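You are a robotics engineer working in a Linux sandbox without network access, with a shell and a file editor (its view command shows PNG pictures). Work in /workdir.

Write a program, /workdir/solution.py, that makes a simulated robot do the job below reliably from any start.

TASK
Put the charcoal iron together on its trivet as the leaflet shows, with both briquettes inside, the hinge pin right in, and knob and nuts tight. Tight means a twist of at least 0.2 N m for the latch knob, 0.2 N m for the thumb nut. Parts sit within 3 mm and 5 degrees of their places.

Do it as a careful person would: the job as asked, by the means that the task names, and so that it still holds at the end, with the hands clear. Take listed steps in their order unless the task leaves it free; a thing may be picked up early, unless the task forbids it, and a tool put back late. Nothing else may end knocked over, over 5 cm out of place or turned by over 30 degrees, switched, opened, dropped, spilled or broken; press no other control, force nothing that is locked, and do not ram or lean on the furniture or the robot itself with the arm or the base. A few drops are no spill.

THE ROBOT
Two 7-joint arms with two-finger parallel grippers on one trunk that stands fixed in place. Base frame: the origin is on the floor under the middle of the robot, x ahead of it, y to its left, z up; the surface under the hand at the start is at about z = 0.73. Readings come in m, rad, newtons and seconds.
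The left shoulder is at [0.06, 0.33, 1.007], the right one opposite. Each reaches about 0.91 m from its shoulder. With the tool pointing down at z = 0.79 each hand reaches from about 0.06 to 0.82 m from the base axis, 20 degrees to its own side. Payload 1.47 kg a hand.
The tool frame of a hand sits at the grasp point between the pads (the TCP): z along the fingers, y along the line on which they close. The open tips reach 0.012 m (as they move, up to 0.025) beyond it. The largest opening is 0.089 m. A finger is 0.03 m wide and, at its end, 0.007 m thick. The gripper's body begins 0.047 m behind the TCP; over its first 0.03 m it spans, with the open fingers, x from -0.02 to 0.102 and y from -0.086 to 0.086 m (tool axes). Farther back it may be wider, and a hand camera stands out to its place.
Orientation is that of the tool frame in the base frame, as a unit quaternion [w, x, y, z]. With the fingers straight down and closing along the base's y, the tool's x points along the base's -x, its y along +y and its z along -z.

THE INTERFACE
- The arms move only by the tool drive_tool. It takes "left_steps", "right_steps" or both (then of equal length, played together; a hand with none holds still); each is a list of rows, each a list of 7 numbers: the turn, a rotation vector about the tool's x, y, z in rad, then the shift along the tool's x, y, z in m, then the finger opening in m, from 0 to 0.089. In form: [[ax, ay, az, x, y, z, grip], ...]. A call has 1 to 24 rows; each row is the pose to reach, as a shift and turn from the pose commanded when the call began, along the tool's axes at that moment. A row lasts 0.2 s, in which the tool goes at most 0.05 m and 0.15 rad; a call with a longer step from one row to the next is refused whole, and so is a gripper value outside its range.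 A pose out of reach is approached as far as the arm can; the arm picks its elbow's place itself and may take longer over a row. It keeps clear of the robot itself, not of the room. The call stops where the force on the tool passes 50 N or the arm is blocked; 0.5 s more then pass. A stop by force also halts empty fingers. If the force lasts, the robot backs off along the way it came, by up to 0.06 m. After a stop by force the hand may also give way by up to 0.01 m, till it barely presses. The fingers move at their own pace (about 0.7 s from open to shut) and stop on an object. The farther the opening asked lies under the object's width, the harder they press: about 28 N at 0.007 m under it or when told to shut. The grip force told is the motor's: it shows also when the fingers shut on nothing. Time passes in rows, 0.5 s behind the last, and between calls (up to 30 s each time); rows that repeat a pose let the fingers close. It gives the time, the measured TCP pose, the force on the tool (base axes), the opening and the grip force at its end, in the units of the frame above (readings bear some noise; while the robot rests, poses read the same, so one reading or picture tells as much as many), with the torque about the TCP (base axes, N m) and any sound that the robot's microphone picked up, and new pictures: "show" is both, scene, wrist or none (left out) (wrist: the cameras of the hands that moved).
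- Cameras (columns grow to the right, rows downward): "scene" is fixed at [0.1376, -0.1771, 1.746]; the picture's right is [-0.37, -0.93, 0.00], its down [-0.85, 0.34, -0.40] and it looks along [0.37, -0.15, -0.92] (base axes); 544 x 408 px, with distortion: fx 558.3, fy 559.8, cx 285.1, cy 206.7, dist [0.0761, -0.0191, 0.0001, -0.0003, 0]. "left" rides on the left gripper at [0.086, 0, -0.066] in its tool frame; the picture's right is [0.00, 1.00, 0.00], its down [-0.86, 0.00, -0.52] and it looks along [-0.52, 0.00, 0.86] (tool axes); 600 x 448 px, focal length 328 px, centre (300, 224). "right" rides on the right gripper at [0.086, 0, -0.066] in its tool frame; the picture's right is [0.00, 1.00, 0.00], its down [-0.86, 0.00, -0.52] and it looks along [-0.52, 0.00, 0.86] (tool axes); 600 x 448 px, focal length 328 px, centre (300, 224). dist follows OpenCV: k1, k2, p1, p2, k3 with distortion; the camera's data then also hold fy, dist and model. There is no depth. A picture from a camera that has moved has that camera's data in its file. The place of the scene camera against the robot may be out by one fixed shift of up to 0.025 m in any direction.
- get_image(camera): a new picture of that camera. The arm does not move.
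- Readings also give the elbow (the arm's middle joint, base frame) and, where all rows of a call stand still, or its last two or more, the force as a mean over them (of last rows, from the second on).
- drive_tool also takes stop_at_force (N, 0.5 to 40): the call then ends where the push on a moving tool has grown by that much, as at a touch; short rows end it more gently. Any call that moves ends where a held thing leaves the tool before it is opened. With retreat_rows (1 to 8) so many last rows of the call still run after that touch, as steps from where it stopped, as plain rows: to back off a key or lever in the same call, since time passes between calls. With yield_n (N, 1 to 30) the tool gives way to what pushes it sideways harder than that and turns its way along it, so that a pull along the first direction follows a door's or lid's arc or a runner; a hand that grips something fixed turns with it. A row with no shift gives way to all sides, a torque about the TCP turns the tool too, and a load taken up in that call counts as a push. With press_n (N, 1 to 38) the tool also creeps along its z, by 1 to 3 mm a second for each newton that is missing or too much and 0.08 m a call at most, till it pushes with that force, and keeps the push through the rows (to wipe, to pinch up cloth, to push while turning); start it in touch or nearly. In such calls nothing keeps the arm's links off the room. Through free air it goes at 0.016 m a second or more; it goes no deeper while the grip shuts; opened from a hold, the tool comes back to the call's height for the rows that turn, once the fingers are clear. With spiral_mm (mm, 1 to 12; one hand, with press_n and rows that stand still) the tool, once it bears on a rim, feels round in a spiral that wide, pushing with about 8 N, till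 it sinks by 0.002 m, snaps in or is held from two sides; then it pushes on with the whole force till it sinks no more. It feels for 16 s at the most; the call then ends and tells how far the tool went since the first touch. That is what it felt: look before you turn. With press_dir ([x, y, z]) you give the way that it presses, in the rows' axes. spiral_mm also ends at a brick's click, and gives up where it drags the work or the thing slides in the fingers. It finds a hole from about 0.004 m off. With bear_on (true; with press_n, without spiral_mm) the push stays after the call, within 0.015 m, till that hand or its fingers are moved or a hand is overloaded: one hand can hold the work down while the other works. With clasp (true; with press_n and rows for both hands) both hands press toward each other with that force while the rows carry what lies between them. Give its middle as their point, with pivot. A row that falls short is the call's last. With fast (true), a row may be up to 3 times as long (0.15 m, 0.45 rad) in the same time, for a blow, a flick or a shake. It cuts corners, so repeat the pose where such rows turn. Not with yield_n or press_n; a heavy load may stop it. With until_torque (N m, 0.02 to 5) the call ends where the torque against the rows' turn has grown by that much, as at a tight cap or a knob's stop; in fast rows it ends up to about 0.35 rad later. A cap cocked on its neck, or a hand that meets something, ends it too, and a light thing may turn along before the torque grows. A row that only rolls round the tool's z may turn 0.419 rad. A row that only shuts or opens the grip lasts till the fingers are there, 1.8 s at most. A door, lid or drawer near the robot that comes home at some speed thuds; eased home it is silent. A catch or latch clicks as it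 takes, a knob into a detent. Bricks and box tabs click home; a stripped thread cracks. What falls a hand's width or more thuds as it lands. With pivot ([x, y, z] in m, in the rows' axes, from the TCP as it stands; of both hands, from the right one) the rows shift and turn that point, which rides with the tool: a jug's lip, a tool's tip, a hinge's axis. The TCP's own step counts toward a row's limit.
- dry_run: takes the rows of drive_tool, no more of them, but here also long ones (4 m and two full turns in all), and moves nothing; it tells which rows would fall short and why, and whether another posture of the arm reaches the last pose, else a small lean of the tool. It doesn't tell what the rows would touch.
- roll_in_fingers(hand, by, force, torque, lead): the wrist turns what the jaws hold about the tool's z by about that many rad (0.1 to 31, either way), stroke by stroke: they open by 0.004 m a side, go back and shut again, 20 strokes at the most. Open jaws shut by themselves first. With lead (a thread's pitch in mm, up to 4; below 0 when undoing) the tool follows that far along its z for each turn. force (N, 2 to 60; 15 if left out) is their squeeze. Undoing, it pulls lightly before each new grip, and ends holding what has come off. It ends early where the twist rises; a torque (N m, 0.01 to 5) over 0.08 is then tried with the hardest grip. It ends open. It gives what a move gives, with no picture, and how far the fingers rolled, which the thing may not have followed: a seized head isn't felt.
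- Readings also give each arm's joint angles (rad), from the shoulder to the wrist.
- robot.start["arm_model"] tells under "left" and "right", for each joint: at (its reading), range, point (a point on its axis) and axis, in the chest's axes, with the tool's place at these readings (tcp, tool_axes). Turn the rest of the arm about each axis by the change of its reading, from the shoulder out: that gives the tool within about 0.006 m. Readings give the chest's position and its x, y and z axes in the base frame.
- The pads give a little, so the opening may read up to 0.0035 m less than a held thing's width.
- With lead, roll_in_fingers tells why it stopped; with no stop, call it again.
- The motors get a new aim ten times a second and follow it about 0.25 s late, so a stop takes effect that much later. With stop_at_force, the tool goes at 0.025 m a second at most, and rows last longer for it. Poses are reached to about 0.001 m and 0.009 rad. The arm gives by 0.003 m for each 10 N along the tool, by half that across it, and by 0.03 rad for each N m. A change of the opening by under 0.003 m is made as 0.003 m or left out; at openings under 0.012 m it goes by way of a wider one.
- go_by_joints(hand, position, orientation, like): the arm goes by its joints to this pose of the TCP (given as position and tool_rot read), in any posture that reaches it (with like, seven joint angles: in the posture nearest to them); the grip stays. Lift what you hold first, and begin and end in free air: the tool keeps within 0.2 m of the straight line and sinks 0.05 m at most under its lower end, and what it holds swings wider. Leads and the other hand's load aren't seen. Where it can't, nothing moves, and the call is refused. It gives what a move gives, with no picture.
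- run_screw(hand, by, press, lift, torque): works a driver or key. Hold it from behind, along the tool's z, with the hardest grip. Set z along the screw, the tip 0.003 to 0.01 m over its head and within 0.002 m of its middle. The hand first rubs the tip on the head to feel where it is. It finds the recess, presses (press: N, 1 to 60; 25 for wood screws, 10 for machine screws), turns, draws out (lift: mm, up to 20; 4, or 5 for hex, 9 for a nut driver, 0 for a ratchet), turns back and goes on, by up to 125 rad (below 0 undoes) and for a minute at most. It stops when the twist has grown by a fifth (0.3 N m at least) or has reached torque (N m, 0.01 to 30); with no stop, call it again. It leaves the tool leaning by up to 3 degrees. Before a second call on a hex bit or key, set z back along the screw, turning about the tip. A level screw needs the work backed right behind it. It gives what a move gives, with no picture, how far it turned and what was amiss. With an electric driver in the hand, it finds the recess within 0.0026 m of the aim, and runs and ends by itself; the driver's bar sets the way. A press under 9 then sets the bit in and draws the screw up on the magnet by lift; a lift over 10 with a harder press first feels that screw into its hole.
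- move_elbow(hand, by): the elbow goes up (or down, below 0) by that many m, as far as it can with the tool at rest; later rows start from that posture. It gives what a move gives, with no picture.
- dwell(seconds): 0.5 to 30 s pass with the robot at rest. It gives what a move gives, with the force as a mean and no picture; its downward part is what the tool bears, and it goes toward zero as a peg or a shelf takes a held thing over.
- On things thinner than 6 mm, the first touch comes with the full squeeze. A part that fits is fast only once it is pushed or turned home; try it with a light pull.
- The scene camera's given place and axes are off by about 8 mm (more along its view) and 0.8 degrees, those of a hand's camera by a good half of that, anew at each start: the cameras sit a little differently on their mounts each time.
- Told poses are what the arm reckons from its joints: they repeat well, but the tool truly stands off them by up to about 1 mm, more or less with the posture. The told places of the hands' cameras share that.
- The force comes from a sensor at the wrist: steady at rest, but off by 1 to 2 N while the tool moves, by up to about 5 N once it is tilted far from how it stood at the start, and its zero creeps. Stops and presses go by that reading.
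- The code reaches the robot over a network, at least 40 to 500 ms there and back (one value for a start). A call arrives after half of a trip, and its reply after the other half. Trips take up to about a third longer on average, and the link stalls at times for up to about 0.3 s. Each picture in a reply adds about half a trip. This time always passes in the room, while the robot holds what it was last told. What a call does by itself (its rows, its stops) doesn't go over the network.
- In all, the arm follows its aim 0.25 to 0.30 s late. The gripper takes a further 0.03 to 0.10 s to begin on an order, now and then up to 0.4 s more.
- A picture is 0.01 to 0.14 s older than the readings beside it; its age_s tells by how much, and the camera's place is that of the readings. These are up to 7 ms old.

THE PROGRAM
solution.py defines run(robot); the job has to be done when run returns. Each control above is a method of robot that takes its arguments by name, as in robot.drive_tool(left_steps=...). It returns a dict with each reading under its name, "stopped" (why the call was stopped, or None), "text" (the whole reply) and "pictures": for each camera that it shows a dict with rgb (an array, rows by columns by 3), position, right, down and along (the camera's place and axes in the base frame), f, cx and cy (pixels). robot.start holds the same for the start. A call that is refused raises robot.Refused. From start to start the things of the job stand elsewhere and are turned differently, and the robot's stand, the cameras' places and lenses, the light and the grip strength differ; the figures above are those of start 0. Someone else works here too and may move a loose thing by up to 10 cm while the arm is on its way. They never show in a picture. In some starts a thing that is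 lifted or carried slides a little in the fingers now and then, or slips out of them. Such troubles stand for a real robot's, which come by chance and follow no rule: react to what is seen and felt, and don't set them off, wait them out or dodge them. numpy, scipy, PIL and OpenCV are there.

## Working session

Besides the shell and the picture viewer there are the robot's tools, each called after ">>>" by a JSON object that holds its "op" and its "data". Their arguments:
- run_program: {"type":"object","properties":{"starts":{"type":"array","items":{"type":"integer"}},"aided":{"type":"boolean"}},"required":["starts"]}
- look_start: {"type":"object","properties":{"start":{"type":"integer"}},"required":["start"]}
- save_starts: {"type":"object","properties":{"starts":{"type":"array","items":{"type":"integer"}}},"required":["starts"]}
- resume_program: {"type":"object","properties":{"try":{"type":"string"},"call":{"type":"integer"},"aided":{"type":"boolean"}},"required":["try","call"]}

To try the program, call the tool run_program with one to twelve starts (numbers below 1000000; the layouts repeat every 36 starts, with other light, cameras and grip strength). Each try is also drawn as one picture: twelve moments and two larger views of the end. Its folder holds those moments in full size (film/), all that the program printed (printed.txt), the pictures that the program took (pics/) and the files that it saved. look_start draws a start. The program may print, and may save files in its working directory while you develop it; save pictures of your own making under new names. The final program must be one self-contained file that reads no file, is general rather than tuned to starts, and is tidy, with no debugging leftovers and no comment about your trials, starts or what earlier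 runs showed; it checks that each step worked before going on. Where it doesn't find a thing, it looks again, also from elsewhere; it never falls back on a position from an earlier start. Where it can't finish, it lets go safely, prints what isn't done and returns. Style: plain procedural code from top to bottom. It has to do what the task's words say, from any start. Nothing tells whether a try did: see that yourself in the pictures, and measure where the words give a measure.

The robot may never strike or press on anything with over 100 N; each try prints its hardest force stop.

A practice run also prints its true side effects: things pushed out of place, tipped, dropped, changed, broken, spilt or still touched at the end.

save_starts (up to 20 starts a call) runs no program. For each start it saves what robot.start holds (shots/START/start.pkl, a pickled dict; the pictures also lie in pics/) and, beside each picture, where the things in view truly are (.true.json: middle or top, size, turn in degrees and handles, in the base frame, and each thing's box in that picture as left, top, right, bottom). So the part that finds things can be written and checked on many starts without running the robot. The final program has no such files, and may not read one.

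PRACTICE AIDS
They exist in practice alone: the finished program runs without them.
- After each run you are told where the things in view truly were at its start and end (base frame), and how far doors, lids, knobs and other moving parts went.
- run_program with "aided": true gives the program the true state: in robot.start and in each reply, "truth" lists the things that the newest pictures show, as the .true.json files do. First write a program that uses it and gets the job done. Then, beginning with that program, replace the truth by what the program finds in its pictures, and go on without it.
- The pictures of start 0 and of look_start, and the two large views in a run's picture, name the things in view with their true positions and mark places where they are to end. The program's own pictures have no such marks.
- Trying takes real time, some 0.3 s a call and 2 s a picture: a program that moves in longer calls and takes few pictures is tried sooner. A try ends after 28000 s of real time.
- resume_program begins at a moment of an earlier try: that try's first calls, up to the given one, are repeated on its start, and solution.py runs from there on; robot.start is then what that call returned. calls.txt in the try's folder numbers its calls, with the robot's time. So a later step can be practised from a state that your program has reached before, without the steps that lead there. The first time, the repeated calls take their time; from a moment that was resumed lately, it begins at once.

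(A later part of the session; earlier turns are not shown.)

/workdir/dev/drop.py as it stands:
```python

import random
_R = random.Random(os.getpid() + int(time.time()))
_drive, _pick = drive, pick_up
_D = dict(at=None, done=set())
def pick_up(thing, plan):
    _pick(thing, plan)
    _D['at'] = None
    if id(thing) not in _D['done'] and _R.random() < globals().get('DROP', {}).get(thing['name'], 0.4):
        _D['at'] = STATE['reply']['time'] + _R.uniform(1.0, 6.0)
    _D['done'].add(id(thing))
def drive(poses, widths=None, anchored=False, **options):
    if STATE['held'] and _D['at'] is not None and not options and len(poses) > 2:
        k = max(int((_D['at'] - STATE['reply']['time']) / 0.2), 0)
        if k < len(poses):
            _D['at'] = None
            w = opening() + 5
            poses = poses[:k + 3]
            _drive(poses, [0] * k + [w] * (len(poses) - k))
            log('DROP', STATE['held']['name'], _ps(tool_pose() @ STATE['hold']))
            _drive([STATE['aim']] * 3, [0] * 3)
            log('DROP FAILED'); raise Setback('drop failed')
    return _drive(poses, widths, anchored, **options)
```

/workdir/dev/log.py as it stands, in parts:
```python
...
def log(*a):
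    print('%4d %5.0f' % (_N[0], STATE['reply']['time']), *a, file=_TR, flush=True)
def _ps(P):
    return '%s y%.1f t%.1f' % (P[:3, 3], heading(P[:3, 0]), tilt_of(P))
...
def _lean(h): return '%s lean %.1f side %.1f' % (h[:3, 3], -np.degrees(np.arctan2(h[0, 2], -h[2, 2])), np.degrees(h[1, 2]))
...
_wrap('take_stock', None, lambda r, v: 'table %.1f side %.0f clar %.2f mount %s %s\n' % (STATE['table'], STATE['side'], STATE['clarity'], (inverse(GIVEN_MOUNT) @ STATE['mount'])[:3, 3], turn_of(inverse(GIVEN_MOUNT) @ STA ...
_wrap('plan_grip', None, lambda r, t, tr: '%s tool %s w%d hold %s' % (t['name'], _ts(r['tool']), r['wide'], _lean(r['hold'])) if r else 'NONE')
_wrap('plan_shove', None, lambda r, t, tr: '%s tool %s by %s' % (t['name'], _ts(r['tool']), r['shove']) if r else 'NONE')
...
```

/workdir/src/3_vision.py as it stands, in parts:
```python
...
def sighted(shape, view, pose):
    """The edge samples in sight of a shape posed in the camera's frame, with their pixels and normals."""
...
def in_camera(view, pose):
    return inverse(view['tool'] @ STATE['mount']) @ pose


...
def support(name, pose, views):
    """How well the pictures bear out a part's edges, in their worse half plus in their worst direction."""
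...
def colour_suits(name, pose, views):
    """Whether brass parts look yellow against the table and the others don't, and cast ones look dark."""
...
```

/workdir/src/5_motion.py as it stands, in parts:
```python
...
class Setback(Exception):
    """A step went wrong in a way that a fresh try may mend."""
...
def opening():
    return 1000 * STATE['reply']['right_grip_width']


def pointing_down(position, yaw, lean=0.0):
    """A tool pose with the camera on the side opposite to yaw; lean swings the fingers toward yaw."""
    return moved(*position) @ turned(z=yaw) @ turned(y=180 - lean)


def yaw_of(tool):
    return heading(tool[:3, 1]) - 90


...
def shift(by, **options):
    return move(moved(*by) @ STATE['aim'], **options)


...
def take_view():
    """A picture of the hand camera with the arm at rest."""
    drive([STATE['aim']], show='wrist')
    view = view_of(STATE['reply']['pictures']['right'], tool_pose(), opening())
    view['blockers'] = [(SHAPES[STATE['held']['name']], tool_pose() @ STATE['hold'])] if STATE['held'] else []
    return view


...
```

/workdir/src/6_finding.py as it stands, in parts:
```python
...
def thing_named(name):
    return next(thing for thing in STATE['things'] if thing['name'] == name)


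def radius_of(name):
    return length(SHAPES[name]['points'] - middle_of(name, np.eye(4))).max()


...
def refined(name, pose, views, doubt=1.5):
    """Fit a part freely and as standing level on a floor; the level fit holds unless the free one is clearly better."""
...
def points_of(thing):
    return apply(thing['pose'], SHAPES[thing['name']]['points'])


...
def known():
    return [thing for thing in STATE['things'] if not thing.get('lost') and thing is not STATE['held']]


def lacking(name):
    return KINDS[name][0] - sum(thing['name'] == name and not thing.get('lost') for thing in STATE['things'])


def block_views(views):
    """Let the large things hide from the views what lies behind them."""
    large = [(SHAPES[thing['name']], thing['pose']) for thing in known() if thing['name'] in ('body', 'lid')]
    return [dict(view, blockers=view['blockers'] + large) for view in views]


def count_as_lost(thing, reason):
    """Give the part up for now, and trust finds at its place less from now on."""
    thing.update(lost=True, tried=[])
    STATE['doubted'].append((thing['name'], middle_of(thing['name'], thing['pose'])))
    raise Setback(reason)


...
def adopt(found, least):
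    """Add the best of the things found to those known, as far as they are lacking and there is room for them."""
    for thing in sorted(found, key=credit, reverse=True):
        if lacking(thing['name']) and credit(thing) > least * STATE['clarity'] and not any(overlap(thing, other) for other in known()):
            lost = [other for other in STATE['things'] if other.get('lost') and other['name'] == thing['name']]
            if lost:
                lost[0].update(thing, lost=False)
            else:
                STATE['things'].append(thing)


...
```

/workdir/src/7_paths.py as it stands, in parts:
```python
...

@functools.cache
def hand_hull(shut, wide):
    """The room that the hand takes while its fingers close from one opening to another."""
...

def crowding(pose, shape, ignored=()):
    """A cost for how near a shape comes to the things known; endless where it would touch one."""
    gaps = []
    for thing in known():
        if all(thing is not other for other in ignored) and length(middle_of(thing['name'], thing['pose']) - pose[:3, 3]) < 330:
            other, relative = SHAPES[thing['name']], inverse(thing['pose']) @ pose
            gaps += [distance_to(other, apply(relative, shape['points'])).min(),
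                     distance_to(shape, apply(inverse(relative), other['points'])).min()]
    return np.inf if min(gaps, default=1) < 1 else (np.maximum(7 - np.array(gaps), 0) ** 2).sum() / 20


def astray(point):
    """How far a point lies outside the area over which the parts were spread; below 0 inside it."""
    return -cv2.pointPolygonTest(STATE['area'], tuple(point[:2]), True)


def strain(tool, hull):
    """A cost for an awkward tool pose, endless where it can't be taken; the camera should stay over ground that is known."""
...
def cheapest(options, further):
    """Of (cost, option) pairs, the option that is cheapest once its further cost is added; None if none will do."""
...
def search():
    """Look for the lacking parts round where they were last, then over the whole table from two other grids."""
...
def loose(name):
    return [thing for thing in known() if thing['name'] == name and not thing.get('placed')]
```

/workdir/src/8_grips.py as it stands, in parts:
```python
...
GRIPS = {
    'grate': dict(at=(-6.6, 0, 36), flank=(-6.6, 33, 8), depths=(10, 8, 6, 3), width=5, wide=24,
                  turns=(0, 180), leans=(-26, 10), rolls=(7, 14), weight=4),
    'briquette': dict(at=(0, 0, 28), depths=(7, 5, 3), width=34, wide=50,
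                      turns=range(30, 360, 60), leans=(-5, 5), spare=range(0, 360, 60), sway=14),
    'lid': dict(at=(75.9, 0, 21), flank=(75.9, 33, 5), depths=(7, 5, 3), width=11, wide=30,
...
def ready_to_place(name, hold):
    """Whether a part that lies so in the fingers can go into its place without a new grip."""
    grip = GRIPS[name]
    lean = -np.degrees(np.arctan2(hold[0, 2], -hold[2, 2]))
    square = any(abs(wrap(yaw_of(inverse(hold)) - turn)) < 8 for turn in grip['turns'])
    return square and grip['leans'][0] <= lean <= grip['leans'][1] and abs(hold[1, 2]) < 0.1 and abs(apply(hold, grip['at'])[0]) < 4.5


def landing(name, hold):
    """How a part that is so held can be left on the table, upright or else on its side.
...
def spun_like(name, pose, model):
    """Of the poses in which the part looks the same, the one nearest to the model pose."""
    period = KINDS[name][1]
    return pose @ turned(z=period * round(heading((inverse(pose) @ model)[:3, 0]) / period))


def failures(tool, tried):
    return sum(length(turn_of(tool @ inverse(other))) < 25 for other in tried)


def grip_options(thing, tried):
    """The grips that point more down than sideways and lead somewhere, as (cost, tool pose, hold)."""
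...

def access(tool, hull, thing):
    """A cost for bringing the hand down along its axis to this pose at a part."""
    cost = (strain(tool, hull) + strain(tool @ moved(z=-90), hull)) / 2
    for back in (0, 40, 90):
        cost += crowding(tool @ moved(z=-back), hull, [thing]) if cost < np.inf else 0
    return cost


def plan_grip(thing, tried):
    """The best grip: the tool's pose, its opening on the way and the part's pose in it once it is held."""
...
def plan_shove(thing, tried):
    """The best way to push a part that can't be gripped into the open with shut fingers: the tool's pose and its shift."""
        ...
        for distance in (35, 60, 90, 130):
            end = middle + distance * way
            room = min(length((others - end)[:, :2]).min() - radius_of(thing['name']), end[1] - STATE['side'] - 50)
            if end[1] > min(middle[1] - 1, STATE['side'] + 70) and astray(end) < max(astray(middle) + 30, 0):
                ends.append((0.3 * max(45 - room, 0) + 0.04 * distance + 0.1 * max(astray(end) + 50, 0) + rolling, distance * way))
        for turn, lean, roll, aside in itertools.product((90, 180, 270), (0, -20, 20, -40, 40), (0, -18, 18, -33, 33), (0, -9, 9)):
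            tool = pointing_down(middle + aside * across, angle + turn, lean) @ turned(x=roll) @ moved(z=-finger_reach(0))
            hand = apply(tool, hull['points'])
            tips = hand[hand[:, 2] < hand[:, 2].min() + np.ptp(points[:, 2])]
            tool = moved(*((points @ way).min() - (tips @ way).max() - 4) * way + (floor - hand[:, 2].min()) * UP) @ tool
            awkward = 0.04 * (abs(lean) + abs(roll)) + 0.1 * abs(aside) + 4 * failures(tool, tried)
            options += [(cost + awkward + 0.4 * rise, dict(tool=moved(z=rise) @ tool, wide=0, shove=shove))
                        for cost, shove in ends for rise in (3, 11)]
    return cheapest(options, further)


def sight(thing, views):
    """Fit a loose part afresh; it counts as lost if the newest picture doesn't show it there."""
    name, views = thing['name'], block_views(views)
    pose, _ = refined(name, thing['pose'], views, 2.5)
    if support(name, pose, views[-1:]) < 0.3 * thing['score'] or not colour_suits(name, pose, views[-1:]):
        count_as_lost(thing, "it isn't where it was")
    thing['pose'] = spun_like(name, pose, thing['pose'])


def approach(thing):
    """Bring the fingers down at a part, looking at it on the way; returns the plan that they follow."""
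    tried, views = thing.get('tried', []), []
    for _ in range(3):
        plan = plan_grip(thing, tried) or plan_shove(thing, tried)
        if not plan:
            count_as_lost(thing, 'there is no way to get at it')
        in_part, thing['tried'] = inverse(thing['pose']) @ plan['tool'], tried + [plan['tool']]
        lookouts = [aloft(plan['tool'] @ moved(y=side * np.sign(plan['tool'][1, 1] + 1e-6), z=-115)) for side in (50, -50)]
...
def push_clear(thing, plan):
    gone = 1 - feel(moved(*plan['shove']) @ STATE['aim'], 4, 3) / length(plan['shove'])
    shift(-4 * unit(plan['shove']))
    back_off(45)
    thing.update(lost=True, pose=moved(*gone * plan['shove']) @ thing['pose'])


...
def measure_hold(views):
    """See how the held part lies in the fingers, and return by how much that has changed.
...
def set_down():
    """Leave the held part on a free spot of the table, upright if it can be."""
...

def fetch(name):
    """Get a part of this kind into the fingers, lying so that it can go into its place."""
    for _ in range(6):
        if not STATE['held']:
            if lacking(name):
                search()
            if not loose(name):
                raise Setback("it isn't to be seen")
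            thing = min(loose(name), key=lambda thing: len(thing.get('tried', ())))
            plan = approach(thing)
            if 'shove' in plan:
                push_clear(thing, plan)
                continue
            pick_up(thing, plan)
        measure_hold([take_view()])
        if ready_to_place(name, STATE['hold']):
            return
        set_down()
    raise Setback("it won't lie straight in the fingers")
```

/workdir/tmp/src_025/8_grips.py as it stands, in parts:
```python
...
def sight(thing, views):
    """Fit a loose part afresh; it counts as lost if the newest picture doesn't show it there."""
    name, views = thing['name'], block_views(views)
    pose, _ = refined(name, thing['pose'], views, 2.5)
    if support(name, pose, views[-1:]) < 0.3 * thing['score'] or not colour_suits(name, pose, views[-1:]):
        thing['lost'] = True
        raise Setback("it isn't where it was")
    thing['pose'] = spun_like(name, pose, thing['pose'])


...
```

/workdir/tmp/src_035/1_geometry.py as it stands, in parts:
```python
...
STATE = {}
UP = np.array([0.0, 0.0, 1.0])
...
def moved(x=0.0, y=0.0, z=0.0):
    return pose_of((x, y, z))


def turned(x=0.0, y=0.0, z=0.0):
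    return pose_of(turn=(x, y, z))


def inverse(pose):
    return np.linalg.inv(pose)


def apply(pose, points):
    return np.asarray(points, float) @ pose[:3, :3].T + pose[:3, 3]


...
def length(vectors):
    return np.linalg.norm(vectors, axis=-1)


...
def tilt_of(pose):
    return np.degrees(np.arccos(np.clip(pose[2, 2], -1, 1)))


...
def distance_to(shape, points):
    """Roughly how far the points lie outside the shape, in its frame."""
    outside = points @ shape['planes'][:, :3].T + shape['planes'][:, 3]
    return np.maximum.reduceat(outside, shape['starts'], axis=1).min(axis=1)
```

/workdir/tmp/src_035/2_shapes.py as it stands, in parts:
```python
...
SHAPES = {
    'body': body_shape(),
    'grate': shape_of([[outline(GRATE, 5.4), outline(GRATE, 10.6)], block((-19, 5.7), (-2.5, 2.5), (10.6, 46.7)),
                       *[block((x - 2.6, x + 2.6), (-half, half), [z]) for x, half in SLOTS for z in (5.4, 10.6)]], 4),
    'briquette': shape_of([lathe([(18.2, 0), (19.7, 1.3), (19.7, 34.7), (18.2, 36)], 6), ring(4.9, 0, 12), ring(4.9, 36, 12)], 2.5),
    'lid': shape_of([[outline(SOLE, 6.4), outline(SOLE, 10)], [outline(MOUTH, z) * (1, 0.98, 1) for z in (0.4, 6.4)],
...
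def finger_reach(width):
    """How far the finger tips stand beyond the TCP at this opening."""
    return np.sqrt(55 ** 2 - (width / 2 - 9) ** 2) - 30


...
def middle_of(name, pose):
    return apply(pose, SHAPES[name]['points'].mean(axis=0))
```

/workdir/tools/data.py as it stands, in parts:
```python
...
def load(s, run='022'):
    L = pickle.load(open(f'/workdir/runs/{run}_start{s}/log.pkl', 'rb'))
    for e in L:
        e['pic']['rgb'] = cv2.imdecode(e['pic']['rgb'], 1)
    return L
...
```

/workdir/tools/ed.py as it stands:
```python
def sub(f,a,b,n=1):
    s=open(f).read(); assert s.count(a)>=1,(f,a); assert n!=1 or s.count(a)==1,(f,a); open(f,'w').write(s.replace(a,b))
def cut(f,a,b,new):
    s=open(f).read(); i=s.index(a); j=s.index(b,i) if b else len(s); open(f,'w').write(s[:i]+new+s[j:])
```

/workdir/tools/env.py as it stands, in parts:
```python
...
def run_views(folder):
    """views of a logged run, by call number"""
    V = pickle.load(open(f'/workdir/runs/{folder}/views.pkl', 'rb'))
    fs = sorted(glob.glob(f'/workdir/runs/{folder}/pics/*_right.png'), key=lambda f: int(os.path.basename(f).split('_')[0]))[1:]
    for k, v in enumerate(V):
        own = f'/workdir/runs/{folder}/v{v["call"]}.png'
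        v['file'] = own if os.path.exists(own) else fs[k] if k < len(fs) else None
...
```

```bash
cd /workdir && python3 - <<'E'
import sys; sys.path.insert(0,'tools')
from ed import *
sub('src/8_grips.py', """            tips = hand[hand[:, 2] < hand[:, 2].min() + np.ptp(points[:, 2])]
            tool = moved(*((points @ way).min() - (tips @ way).max() - 4) * way + (floor - hand[:, 2].min()) * UP) @ tool
            awkward = 0.04 * (abs(lean) + abs(roll)) + 0.1 * abs(aside) + 4 * failures(tool, tried)
            options += [(cost + awkward + 0.4 * rise, dict(tool=moved(z=rise) @ tool, wide=0, shove=shove))
                        for cost, shove in ends for rise in (3, 11)]
""", """            low = hand[:, 2] < hand[:, 2].min() + np.ptp(points[:, 2])
            if hull['points'][low, 2].min() > -40:
                tool = moved(*((points @ way).min() - (hand[low] @ way).max() - 4) * way + (floor - hand[:, 2].min()) * UP) @ tool
                awkward = 0.04 * (abs(lean) + abs(roll)) + 0.1 * abs(aside) + 4 * failures(tool, tried)
                options += [(cost + awkward + 0.4 * rise, dict(tool=moved(z=rise) @ tool, wide=0, shove=shove))
                            for cost, shove in ends for rise in (3, 11)]
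""")
sub('src/6_finding.py', "    thing.update(lost=True, tried=[])\n    STATE['doubted']", "    thing['lost'] = True\n    STATE['doubted']")
sub('src/6_finding.py', """                lost[0].update(thing, lost=False)
""", """                stayed = length(points_of(thing).mean(axis=0) - points_of(lost[0]).mean(axis=0)) < 8
                lost[0].update(thing, lost=False, tried=lost[0].get('tried', []) if stayed else [])
""")
cut('src/8_grips.py', "def sight(", "def approach", '''def sight(thing, views):
    """Fit a loose part afresh; it counts as lost if the newest picture should show it there and doesn't."""
    name, views = thing['name'], block_views(views)
    pose, _ = refined(name, thing['pose'], views, 2.5)
    in_sight = len(sighted(SHAPES[name], views[-1], in_camera(views[-1], thing['pose']))[0]) > 25
    if in_sight and (support(name, pose, views[-1:]) < 0.3 * thing['score'] or not colour_suits(name, pose, views[-1:])):
        count_as_lost(thing, "it isn't where it was")
    thing['pose'] = spun_like(name, pose, thing['pose'])


''')
open('dev/drop.py','w').write('''
import random
_R = random.Random(os.getpid() + int(time.time()))
_drive, _pick = drive, pick_up
_D = dict(at=None, done=set())
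def pick_up(thing, plan):
    _D['at'] = None
    _pick(thing, plan)
    if id(thing) not in _D['done'] and _R.random() < dict(grate=0.2, lid=0.2, briquette=0.25).get(thing['name'], 0.45):
        _D['at'] = _R.randrange(8)
    _D['done'].add(id(thing))
def drive(poses, widths=None, anchored=False, **options):
    if STATE['held'] and _D['at'] is not None and not options:
        k = _D['at']; _D['at'] -= len(poses)
        if k < len(poses):
            _D['at'] = None
            w = opening() + 5
            poses = (list(poses) + [poses[-1]] * 3)[:k + 3]
            log('DROP', STATE['held']['name'], _ps(poses[k] @ STATE['hold']))
            _drive(poses, [0] * k + [w] * 3)
            _drive([STATE['aim']] * 3, [0] * 3)
            log('DROP FAILED'); raise Setback('drop failed')
    return _drive(poses, widths, anchored, **options)
''')
E
cat > tmp/t2.py <<'E'
exec(open('/workdir/tools/env.py').read())
def _ts(P): return '%s y%.1f t%.1f' % (P[:3, 3], yaw_of(P) % 360, 180 - tilt_of(P))
for folder, k, call, name in (('037_start42', 5, 486, 'knob'),):
    STATE.update(pickle.load(open(f'runs/{folder}/state{k}.pkl','rb'))['state']); V = run_views(folder)
    v = V[min(c for c in V if c >= call)]; STATE['things'] = v['things']; STATE['held']=None
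    t = thing_named(name); t['lost'] = False; print(t['pose'][:3,3], tilt_of(t['pose']), STATE['side'], thing_named('board')['pose'][:3,3])
    for o in known():
        if o is not t and o['name'] in GRIPS and not o.get('placed') and length(o['pose'][:3,3]-t['pose'][:3,3])<150:
            o['lost']=True; t0=time.process_time(); p=plan_grip(t,[]); o['lost']=False
            print('without', o['name'], middle_of(o['name'],o['pose']), p and _ts(p['tool']), time.process_time()-t0)
    for _ in range(4):
        t0=time.process_time(); p = plan_grip(t, []) or plan_shove(t, [])
        print(p and (_ts(p['tool']), p.get('shove')), time.process_time()-t0)
        if not p or 'shove' not in p: break
        t['pose'] = moved(*p['shove']) @ t['pose']
E
python3 tmp/t2.py
```

```text
[ 410.87 -403.88  728.15] 0.0003649740039350124 -653.5 [ 464.76 -514.78  727.92]
without handle [ 297.32 -385.43  740.97] None 26.962490702
without nut [ 457.79 -505.79  743.04] None 27.638466902
without pillar [ 364.07 -371.94  755.9 ] None 28.446597042
without nut [ 421.71 -433.8   739.54] [ 399.87 -403.73  756.07] y179.2 t0.0 7.455248068000003
None 343.59121995600003
```

```bash
cd /workdir && python3 - <<'E'
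import sys; sys.path.insert(0,'tools')
from ed import *
cut('src/7_paths.py', "def crowding(", "def astray", '''def crowding(pose, shape, ignored=()):
    """A cost for how near a shape comes to the things known; endless where it would touch one."""
    points, cost = apply(pose, shape['points']), 0.0
    for thing in known():
        beyond = length(points - middle_of(thing['name'], thing['pose'])) - radius_of(thing['name'])
        if beyond.min() < 50 and all(thing is not other for other in ignored):
            gaps = np.array([distance_to(SHAPES[thing['name']], apply(inverse(thing['pose']), points[beyond < beyond.min() + 8 - min(beyond.min(), 0)])).min(),
                             distance_to(shape, apply(inverse(pose), points_of(thing))).min()])
            if gaps.min() < 1:
                return np.inf
            cost += (np.maximum(7 - gaps, 0) ** 2).sum() / 20
    return cost


''')
sub('src/7_paths.py', """            gaps = np.array([distance_to(SHAPES[thing['name']], apply(inverse(thing['pose']), points[beyond < beyond.min() + 8 - min(beyond.min(), 0)])).min(),
                             distance_to(shape, apply(inverse(pose), points_of(thing))).min()])
""", """            near = apply(inverse(thing['pose']), points[beyond < max(beyond.min(), 0) + 8])
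            gaps = np.array([distance_to(SHAPES[thing['name']], near).min(), distance_to(shape, apply(inverse(pose), points_of(thing))).min()])
""")
sub('src/6_finding.py', "def radius_of(name):", "@functools.cache\ndef radius_of(name):")
cut('src/8_grips.py', "def access(", "def sight(", '''def access(tool, hull, ignored):
    """A cost for bringing the hand down along its axis to this pose."""
    cost = (strain(tool, hull) + strain(tool @ moved(z=-90), hull)) / 2
    for back in (0, 40, 90):
        cost += crowding(tool @ moved(z=-back), hull, ignored) if cost < np.inf else 0
    return cost


def plan_grip(thing, tried=(), ignored=()):
    """The best grip: the tool's pose, its opening on the way and the part's pose in it once it is held."""
    def further(plan):
        cost = access(plan['tool'], hand_hull(grip['width'], plan['wide']), [thing, *ignored])
        return cost if cost == np.inf or ready_to_place(thing['name'], plan['hold']) else cost + landing(thing['name'], plan['hold'])[0]

    grip = GRIPS[thing['name']]
    return cheapest([(cost + extra, dict(tool=tool, wide=wide, hold=hold)) for cost, tool, hold in grip_options(thing, tried)
                     for extra, wide in ((0, grip['wide']), (4, grip['width'] + 7))], further)


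def in_the_way(thing):
    """The loose parts that would have to be moved aside for a grip on this one."""
    movable = [other for name in GRIPS for other in loose(name) if other is not thing]
    plan = plan_grip(thing, ignored=movable)
    if not plan:
        return []
    hull = hand_hull(GRIPS[thing['name']]['width'], plan['wide'])
    return [other for other in movable if access(plan['tool'], hull, [third for third in known() if third is not other]) == np.inf]


def shove_options(thing, way):
    """The shifts this way that would bring a part into the open, with their costs."""
    middle, options = points_of(thing).mean(axis=0), []
    others = np.vstack([points_of(other) for other in known() if other is not thing])
    cost = 6 * abs(np.cross(way, UP) @ thing['pose'][:3, 2])
    for distance in range(10, 131, 10):
        end = middle + distance * way
        cost += 0.4 + crowding(moved(*distance * way + 2 * UP) @ thing['pose'], SHAPES[thing['name']], [thing]) / 10
        room = min(length((others - end)[:, :2]).min() - radius_of(thing['name']), end[1] - STATE['side'] - 50)
        safe = end[1] > min(middle[1] - 1, STATE['side'] + 70) and astray(end) < max(astray(middle) + 30, 0)
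        if safe and cost < np.inf and distance % 30 == 10 and distance > 10:
            options.append((cost + 0.3 * max(45 - room, 0) + 0.1 * max(astray(end) + 50, 0), distance * way))
    return options


def plan_shove(thing, tried):
    """The best way to push a part that can't be gripped into the open with shut fingers: the tool's pose and its shift."""
    def further(plan):
        cost = access(plan['tool'], hull, [thing])
        for share in (0.4, 0.7, 1.0):
            tool = moved(*share * plan['shove']) @ plan['tool']
            cost += strain(tool, hull) / 3 + crowding(tool, hull, [thing]) if cost < np.inf else 0
        return cost

    hull, points, options = hand_hull(0, 0), points_of(thing), []
    floor = max(points[:, 2].min(), STATE['table'])
    for angle in range(0, 360, 20) if floor < STATE['table'] + 12 else ():
        way, across = turned(z=angle)[:3, :2].T
        shoves = shove_options(thing, way)
        for turn, lean, roll, aside in itertools.product((90, 180, 270), (0, -20, 20, -40, 40), (0, -18, 18, -33, 33), (0, -9, 9)):
            tool = pointing_down(points.mean(axis=0) + aside * across, angle + turn, lean) @ turned(x=roll) @ moved(z=-finger_reach(0))
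            hand = apply(tool, hull['points'])
            low = hand[:, 2] < hand[:, 2].min() + np.ptp(points[:, 2])
            if hull['points'][low, 2].min() > -40:
                tool = moved(*((points @ way).min() - (hand[low] @ way).max() - 4) * way + (floor - hand[:, 2].min()) * UP) @ tool
                awkward = 0.04 * (abs(lean) + abs(roll)) + 0.1 * abs(aside) + 4 * failures(tool, tried)
                options += [(cost + awkward + 0.4 * rise, dict(tool=moved(z=rise) @ tool, wide=0, shove=shove))
                            for cost, shove in shoves for rise in (3, 11)]
    return cheapest(options, further)


''')
cut('src/8_grips.py', "def fetch(name):", None, '''def next_to_move(name):
    """A part of this kind that can be gripped, else one that is in its way, else any of this kind."""
    if lacking(name):
        search()
    wanted = sorted(loose(name), key=lambda thing: len(thing.get('tried', ())))
    if not wanted:
        raise Setback("it isn't to be seen")
    return next(filter(plan_grip, itertools.chain(wanted, (other for thing in wanted for other in in_the_way(thing)))), wanted[0])


def fetch(name):
    """Get a part of this kind into the fingers, lying so that it can go into its place."""
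    for _ in range(8):
        if not STATE['held']:
            thing = next_to_move(name)
            plan = approach(thing)
            if 'shove' in plan:
                push_clear(thing, plan)
                continue
            pick_up(thing, plan)
        measure_hold([take_view()])
        if STATE['held']['name'] == name and ready_to_place(name, STATE['hold']):
            return
        set_down()
    raise Setback("it won't lie straight in the fingers")
''')
sub('dev/log.py', "lambda r, t, tr: '%s tool %s w%d hold %s' % (t['name'], _ts(r['tool']), r['wide'], _lean(r['hold'])) if r else 'NONE')", "lambda r, t, *tr, **k: (tr and '%s tool %s w%d hold %s' % (t['name'], _ts(r['tool']), r['wide'], _lean(r['hold']))) if r else 'NONE')\n_wrap('in_the_way', None, lambda r, t: 'of %s: %s' % (t['name'], [o['name'] for o in r]))")
E
cat > tmp/t2.py <<'E'
exec(open('/workdir/tools/env.py').read())
def _ts(P): return '%s y%.1f t%.1f' % (P[:3, 3], yaw_of(P) % 360, 180 - tilt_of(P))
for folder, k, call, name in (('037_start42', 5, 486, 'knob'),('035_start4', 5, 260, 'knob'), ('035_start42', 4, 299, 'pin')):
    STATE.update(pickle.load(open(f'runs/{folder}/state{k}.pkl','rb'))['state']); V = run_views(folder)
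    v = V[min(c for c in V if c >= call)]; STATE['things'] = v['things']; STATE['held']=None
    t = thing_named(name); t['lost'] = False; print(t['pose'][:3,3], tilt_of(t['pose']), STATE['side'], thing_named('board')['pose'][:3,3])
    t0=time.process_time(); o=next_to_move(name); print(o['name'], o['pose'][:3,3], time.process_time()-t0)
    for _ in range(4):
        t0=time.process_time(); p = plan_grip(t, []) or plan_shove(t, [])
        print(p and (_ts(p['tool']), p.get('shove')), time.process_time()-t0)
        if not p or 'shove' not in p: break
        t['pose'] = moved(*p['shove']) @ t['pose']
E
OMP_NUM_THREADS=1 python3 tmp/t2.py
```

```text
[ 410.87 -403.88  728.15] 0.0003649740039350124 -653.5 [ 464.76 -514.78  727.92]
pillar [ 364.07 -371.94  727.9 ] 4.840091688
None 9.030093938
[ 559.53 -552.25  748.26] 123.49635228789226 -604.0 [ 515.43 -465.15  728.32]
knob [ 559.53 -552.25  748.26] 1.0678323390000006
('[ 512.53 -554.61  756.69] y180.0 t18.0', array([40.,  0.,  0.])) 1.5946940499999975
('[ 590.46 -548.97  763.4 ] y177.0 t35.5', None) 0.6198935200000015
[ 494.86 -601.56  740.23] 0.00045864415129540293 -655.0 [ 464.16 -515.15  732.55]
pin [ 494.86 -601.56  740.23] 1.1306033000000006
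('[ 455.65 -600.36  768.58] y180.0 t18.0', array([40.,  0.,  0.])) 1.9411492989999992
('[ 499.44 -617.83  760.58] y200.0 t18.0', array([37.59, 13.68,  0.  ])) 1.5178318100000006
('[ 560.66 -590.47  760.68] y12.4 t8.0', None) 0.24188541899999905
```

```bash
cd /workdir && ls && wc -l src/*.py dev/*.py
```

```text
dev
pics
runs
shots
solution.py
src
start0
tmp
tools
   135 src/1_geometry.py
    79 src/2_shapes.py
   189 src/3_vision.py
    77 src/4_search.py
   147 src/5_motion.py
   175 src/6_finding.py
   250 src/7_paths.py
   311 src/8_grips.py
   256 src/9_job.py
    59 dev/a1.py
    34 dev/a10.py
    18 dev/a2.py
    15 dev/a3.py
    26 dev/a4.py
    13 dev/a5.py
    25 dev/a6.py
    23 dev/a7.py
    24 dev/a8.py
    14 dev/a9.py
    38 dev/ah.py
    45 dev/awk.py
    57 dev/base.py
    28 dev/c1.py
    35 dev/dbg.py
    23 dev/drop.py
    14 dev/e1.py
    40 dev/e2.py
    57 dev/e3.py
    18 dev/e4.py
    22 dev/e5.py
    39 dev/kin.py
   116 dev/log.py
   174 dev/motion.py
    15 dev/odd.py
    49 dev/shapes0.py
    23 dev/undo.py
    16 dev/w1.py
    22 dev/w2.py
    14 dev/w3.py
    10 dev/x1.py
  2725 total
```

```bash
cd /workdir && cat dev/drop.py dev/log.py tools/build.py
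```

```text
import random
_R = random.Random(os.getpid() + int(time.time()))
_drive, _pick = drive, pick_up
_D = dict(at=None, done=set())
def pick_up(thing, plan):
    _D['at'] = None
    _pick(thing, plan)
    if id(thing) not in _D['done'] and _R.random() < dict(grate=0.2, lid=0.2, briquette=0.25).get(thing['name'], 0.45):
        _D['at'] = _R.randrange(8)
    _D['done'].add(id(thing))
def drive(poses, widths=None, anchored=False, **options):
    if STATE['held'] and _D['at'] is not None and not options:
        k = _D['at']; _D['at'] -= len(poses)
        if k < len(poses):
            _D['at'] = None
            w = opening() + 5
            poses = (list(poses) + [poses[-1]] * 3)[:k + 3]
            log('DROP', STATE['held']['name'], _ps(poses[k] @ STATE['hold']))
            _drive(poses, [0] * k + [w] * 3)
            _drive([STATE['aim']] * 3, [0] * 3)
            log('DROP FAILED'); raise Setback('drop failed')
    return _drive(poses, widths, anchored, **options)


# ---- dev hook
import pickle, sys, time, traceback, copy, os
np.set_printoptions(suppress=True, linewidth=200, precision=1)
_TR, _MV, _V, _N = open('trace.txt', 'w'), open('moves.txt', 'w'), [], [0]
_NAMES = {'charcoal iron body': 'body', 'iron lid': 'lid', 'fire grate': 'grate', 'charcoal briquette': 'briquette', 'wooden handle': 'handle', 'hinge pin': 'pin', 'latch knob': 'knob', 'thumb nut': 'nut', 'handle pillar': 'pillar'}
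_MID = dict(body=(87.5, 0, 44.5), lid=(87.5, 0, 53), grate=(0, 0, 24), briquette=(0, 0, 18), handle=(0, 0, 13), pin=(14.5, 0, 0), knob=(0, 0, 15.5), nut=(0, 0, 7), pillar=(0, 0, 28))
_T = {}
def log(*a):
    print('%4d %5.0f' % (_N[0], STATE['reply']['time']), *a, file=_TR, flush=True)
def _ps(P):
    return '%s y%.1f t%.1f' % (P[:3, 3], heading(P[:3, 0]), tilt_of(P))
def _ts(P):
    return '%s y%.1f t%.1f' % (P[:3, 3], yaw_of(P) % 360, 180 - tilt_of(P))
def _err(name, pose):
    c = apply(pose, _MID.get(name, (0, 0, 0)))
    ts = [t for t in _T.get('now') or [] if _NAMES.get(t['name']) == name]
    if not ts: return ''
    t = min(ts, key=lambda t: length(1000 * np.array(t['centre']) - c))
    return 'err %s dy%.1f truetilt %s' % (c - 1000 * np.array(t['centre']), wrap(heading(pose[:3, 0]) - t['yaw'] - dict(pin=90, knob=30).get(name, 0), KINDS[name][1]), t['tilt'])
_call = call
def call(name, **a):
    _N[0] += 1
    r = _call(name, **a)
    if r.get('truth'): _T['now'] = r['truth']
    f, st = sys._getframe(1), []
    while f and f.f_code.co_name != 'run':
        if f.f_code.co_name not in ('w', 'drive', 'carry_out'): st.append(f.f_code.co_name)
        f = f.f_back
    extra = [l for l in r['text'].split('\n') if not l.startswith(('time', 'left', 'right', 'chest', 'pictures', 'truth'))]
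    print(_N[0], '%.1f' % r['time'], '/'.join(st[::-1]), len(a.get('right_steps', ())), _ts(tool_pose()), 'F', force(), 'T', r['right_ft_torque'], 'w%.1f' % opening(), r['right_gripper_force'], 'el%.0f/%.0f' % (elbow_swing(), 1000 * r['right_elbow'][1] - max(STATE['side'], -999)), 'j' + ','.join('%.0f' % v for v in np.degrees(r['right_joint angles'])), '|'.join(extra)[:200], file=_MV, flush=True)
    if name == 'go_by_joints': log('RESTORED', np.degrees(r['right_joint angles']))
    if 'leant' in r['text']: log('LEANT', '|'.join(extra)[:100])
    if name == 'move_elbow': log('ELBOW now %.0f' % elbow_swing())
    if r['stopped'] and 'stop_at_force' not in a and 'until_torque' not in a: log('STOPPED', r['stopped'], '/'.join(st[::-1]))
    if 'right' in (r.get('pictures') or {}):
        p = r['pictures']['right']
        _V.append(dict(call=_N[0], stack=st[::-1], tool=tool_pose(), width=opening(), hold=STATE.get('hold'), held=STATE['held'] and STATE['held']['name'], mount=STATE['mount'], truth=r.get('truth'),
                       pic={k: v for k, v in p.items() if k != 'rgb'}, things=copy.deepcopy(STATE['things'])))
    return r
_track = track
def track(aim, anchored):
    e = inverse(aim) @ tool_pose()
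    if not STATE['reply']['stopped'] and (length(e[:3, 3]) > 4 or length(turn_of(e)) > 2.5): log('ASTRAY', e[:3, 3], turn_of(e), np.degrees(STATE['reply']['right_joint angles']))
    _track(aim, anchored)
def _wrap(name, before=None, after=None):
    if name not in globals(): return
    f = globals()[name]
    def w(*a, **k):
        b = before and before(*a, **k)
        if b: log(name, b)
        try: r = f(*a, **k)
        except Setback as e:
            if not getattr(e, 'told', 0): log(name, 'SETBACK', e); e.told = 1
            raise
        s = after and after(r, *a, **k)
        if s: log(name, '->', s)
        return r
    globals()[name] = w
def _snap(step):
    pickle.dump(_V, open('views.pkl', 'wb'))
    k = next(i for i, s in enumerate(STEPS) if s is step)
    pickle.dump(dict(state={a: b for a, b in STATE.items() if a not in ('robot', 'reply', 'first views')}, call=_N[0], step=k), open('state%d.pkl' % k, 'wb'))
    return '==== %d %s' % (k, step['name'])
def _lean(h): return '%s lean %.1f side %.1f' % (h[:3, 3], -np.degrees(np.arctan2(h[0, 2], -h[2, 2])), np.degrees(h[1, 2]))
_wrap('carry_out', _snap)
_wrap('take_stock', None, lambda r, v: 'table %.1f side %.0f clar %.2f mount %s %s\n' % (STATE['table'], STATE['side'], STATE['clarity'], (inverse(GIVEN_MOUNT) @ STATE['mount'])[:3, 3], turn_of(inverse(GIVEN_MOUNT) @ STATE['mount'])) + '\n'.join('      %s %s %.2f' % (t['name'], _ps(t['pose']), t.get('score', 0)) for t in STATE['things']))
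_wrap('plan_grip', None, lambda r, t, *tr, **k: (tr and '%s tool %s w%d hold %s' % (t['name'], _ts(r['tool']), r['wide'], _lean(r['hold']))) if r else 'NONE')
_wrap('in_the_way', None, lambda r, t: 'of %s: %s' % (t['name'], [o['name'] for o in r]))
_wrap('plan_shove', None, lambda r, t, tr: '%s tool %s by %s' % (t['name'], _ts(r['tool']), r['shove']) if r else 'NONE')
_wrap('sight', None, lambda r, t, v: '%s s%.2f %s' % (_ps(t['pose']), support(t['name'], t['pose'], block_views(v[-1:])), _err(t['name'], t['pose'])))
_wrap('pick_up', None, lambda r, t, p: 'w%.1f hold %s' % (opening(), _lean(STATE['hold'])))
_wrap('measure_hold', None, lambda r, v: '%s s%.2f %s' % (_lean(STATE['hold']), support(STATE['held']['name'], STATE['hold'], [dict(u, tool=np.eye(4), blockers=()) for u in v]), _err(STATE['held']['name'], tool_pose() @ STATE['hold'])))
_wrap('sight_iron', None, lambda r, n, v: '%s %s s%.2f %s' % (n, _ps(thing_named(n)['pose']), r, _err(n, thing_named(n)['pose'])))
def _w0(*a, **k): _T['w0'] = _N[0], a[0][:3, 3]
_wrap('work_in', _w0, lambda r, *a, **k: 'short %.1f calls %d moved %s' % (r, _N[0] - _T['w0'][0], tool_pose()[:3, 3] - _T['w0'][1]))
_wrap('lower', None, lambda r, *a, **k: '%.1f' % r)
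_wrap('feel', None, lambda r, *a, **k: r and '%.1f F %s' % (r, force()))
_wrap('let_go', lambda *a, **k: 'F %s T %s' % (force(), twist()))
def _s0(): _T['was'] = [t for t in STATE['things'] if t.get('lost')]; return 'for ' + ' '.join(n for n in GRIPS if lacking(n))
_wrap('search', _s0, lambda r: ' '.join('%s %s s%.2f %s' % (t['name'], _ps(t['pose']), t['score'], _err(t['name'], t['pose'])) for t in _T['was'] if not t['lost']) + ' lacking: ' + ' '.join(n for n in GRIPS if lacking(n)))
_wrap('set_down', lambda *a: 'start')
_wrap('confirm', None, lambda r, s, p: '%.1f' % r)
_wrap('turn_home', None, lambda r, s, t0, ts: ts and 'yaw %.0f rest %.2f: %s' % (yaw_of(tool_pose()) % 360, t0, ' '.join('%.2f' % t for t in ts)))
_wrap('screw_on', None, lambda r, s: 'strokes done, short %.1f' % STATE['short'])
_wrap('withdraw', None, lambda r: STATE['robot'].start.get('truth') and take_view() and 'FINAL ' + ' '.join(_err(t['name'], t['pose']).replace('err', t['name']) for t in STATE['things'] if t.get('placed')))
import fcntl
cv2.setNumThreads(1)
def _locked(name):
    f = globals()[name]
    def w(*a, **k):
        if _T.get('lock'): return f(*a, **k)
        _T['lock'] = True
        with open('/tmp/heavy%d.lock' % (os.getpid() % 3), 'w') as h:
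            fcntl.flock(h, fcntl.LOCK_EX)
            try: return f(*a, **k)
            finally: _T['lock'] = False
    globals()[name] = w
for _n in ('find_body', 'take_stock', 'find_anywhere'): _locked(_n)
_run = run
def run(robot):
    try:
        if 'RESUME' in globals():
            d = pickle.load(open(RESUME, 'rb'))
            STATE.update(d['state'], robot=robot, reply=robot.start); _N[0] = d['call']
            STATE['aim'] = tool_pose()
            globals()['begin'] = globals()['survey'] = lambda *a: None
            _all = list(STEPS)
            _co = globals()['carry_out']
            globals()['carry_out'] = lambda s: True if [i for i, t in enumerate(STEPS) if t is s][0] < d['step'] or [i for i, t in enumerate(STEPS) if t is s][0] >= globals().get('UPTO', 99) else _co(s)
        _run(robot)
    except Exception:
        log(traceback.format_exc()); print(traceback.format_exc()[-600:])
    pickle.dump(_V, open('views.pkl', 'wb'))
    log('END cpu %.0f' % time.process_time())
import sys, glob
fs = sorted(glob.glob('/workdir/src/*.py')) + ['/workdir/dev/' + f + '.py' for f in sys.argv[1:]]
open('/workdir/solution.py', 'w').write(''.join(open(f).read() for f in fs))
compile(open('/workdir/solution.py').read(), 'solution.py', 'exec')
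```

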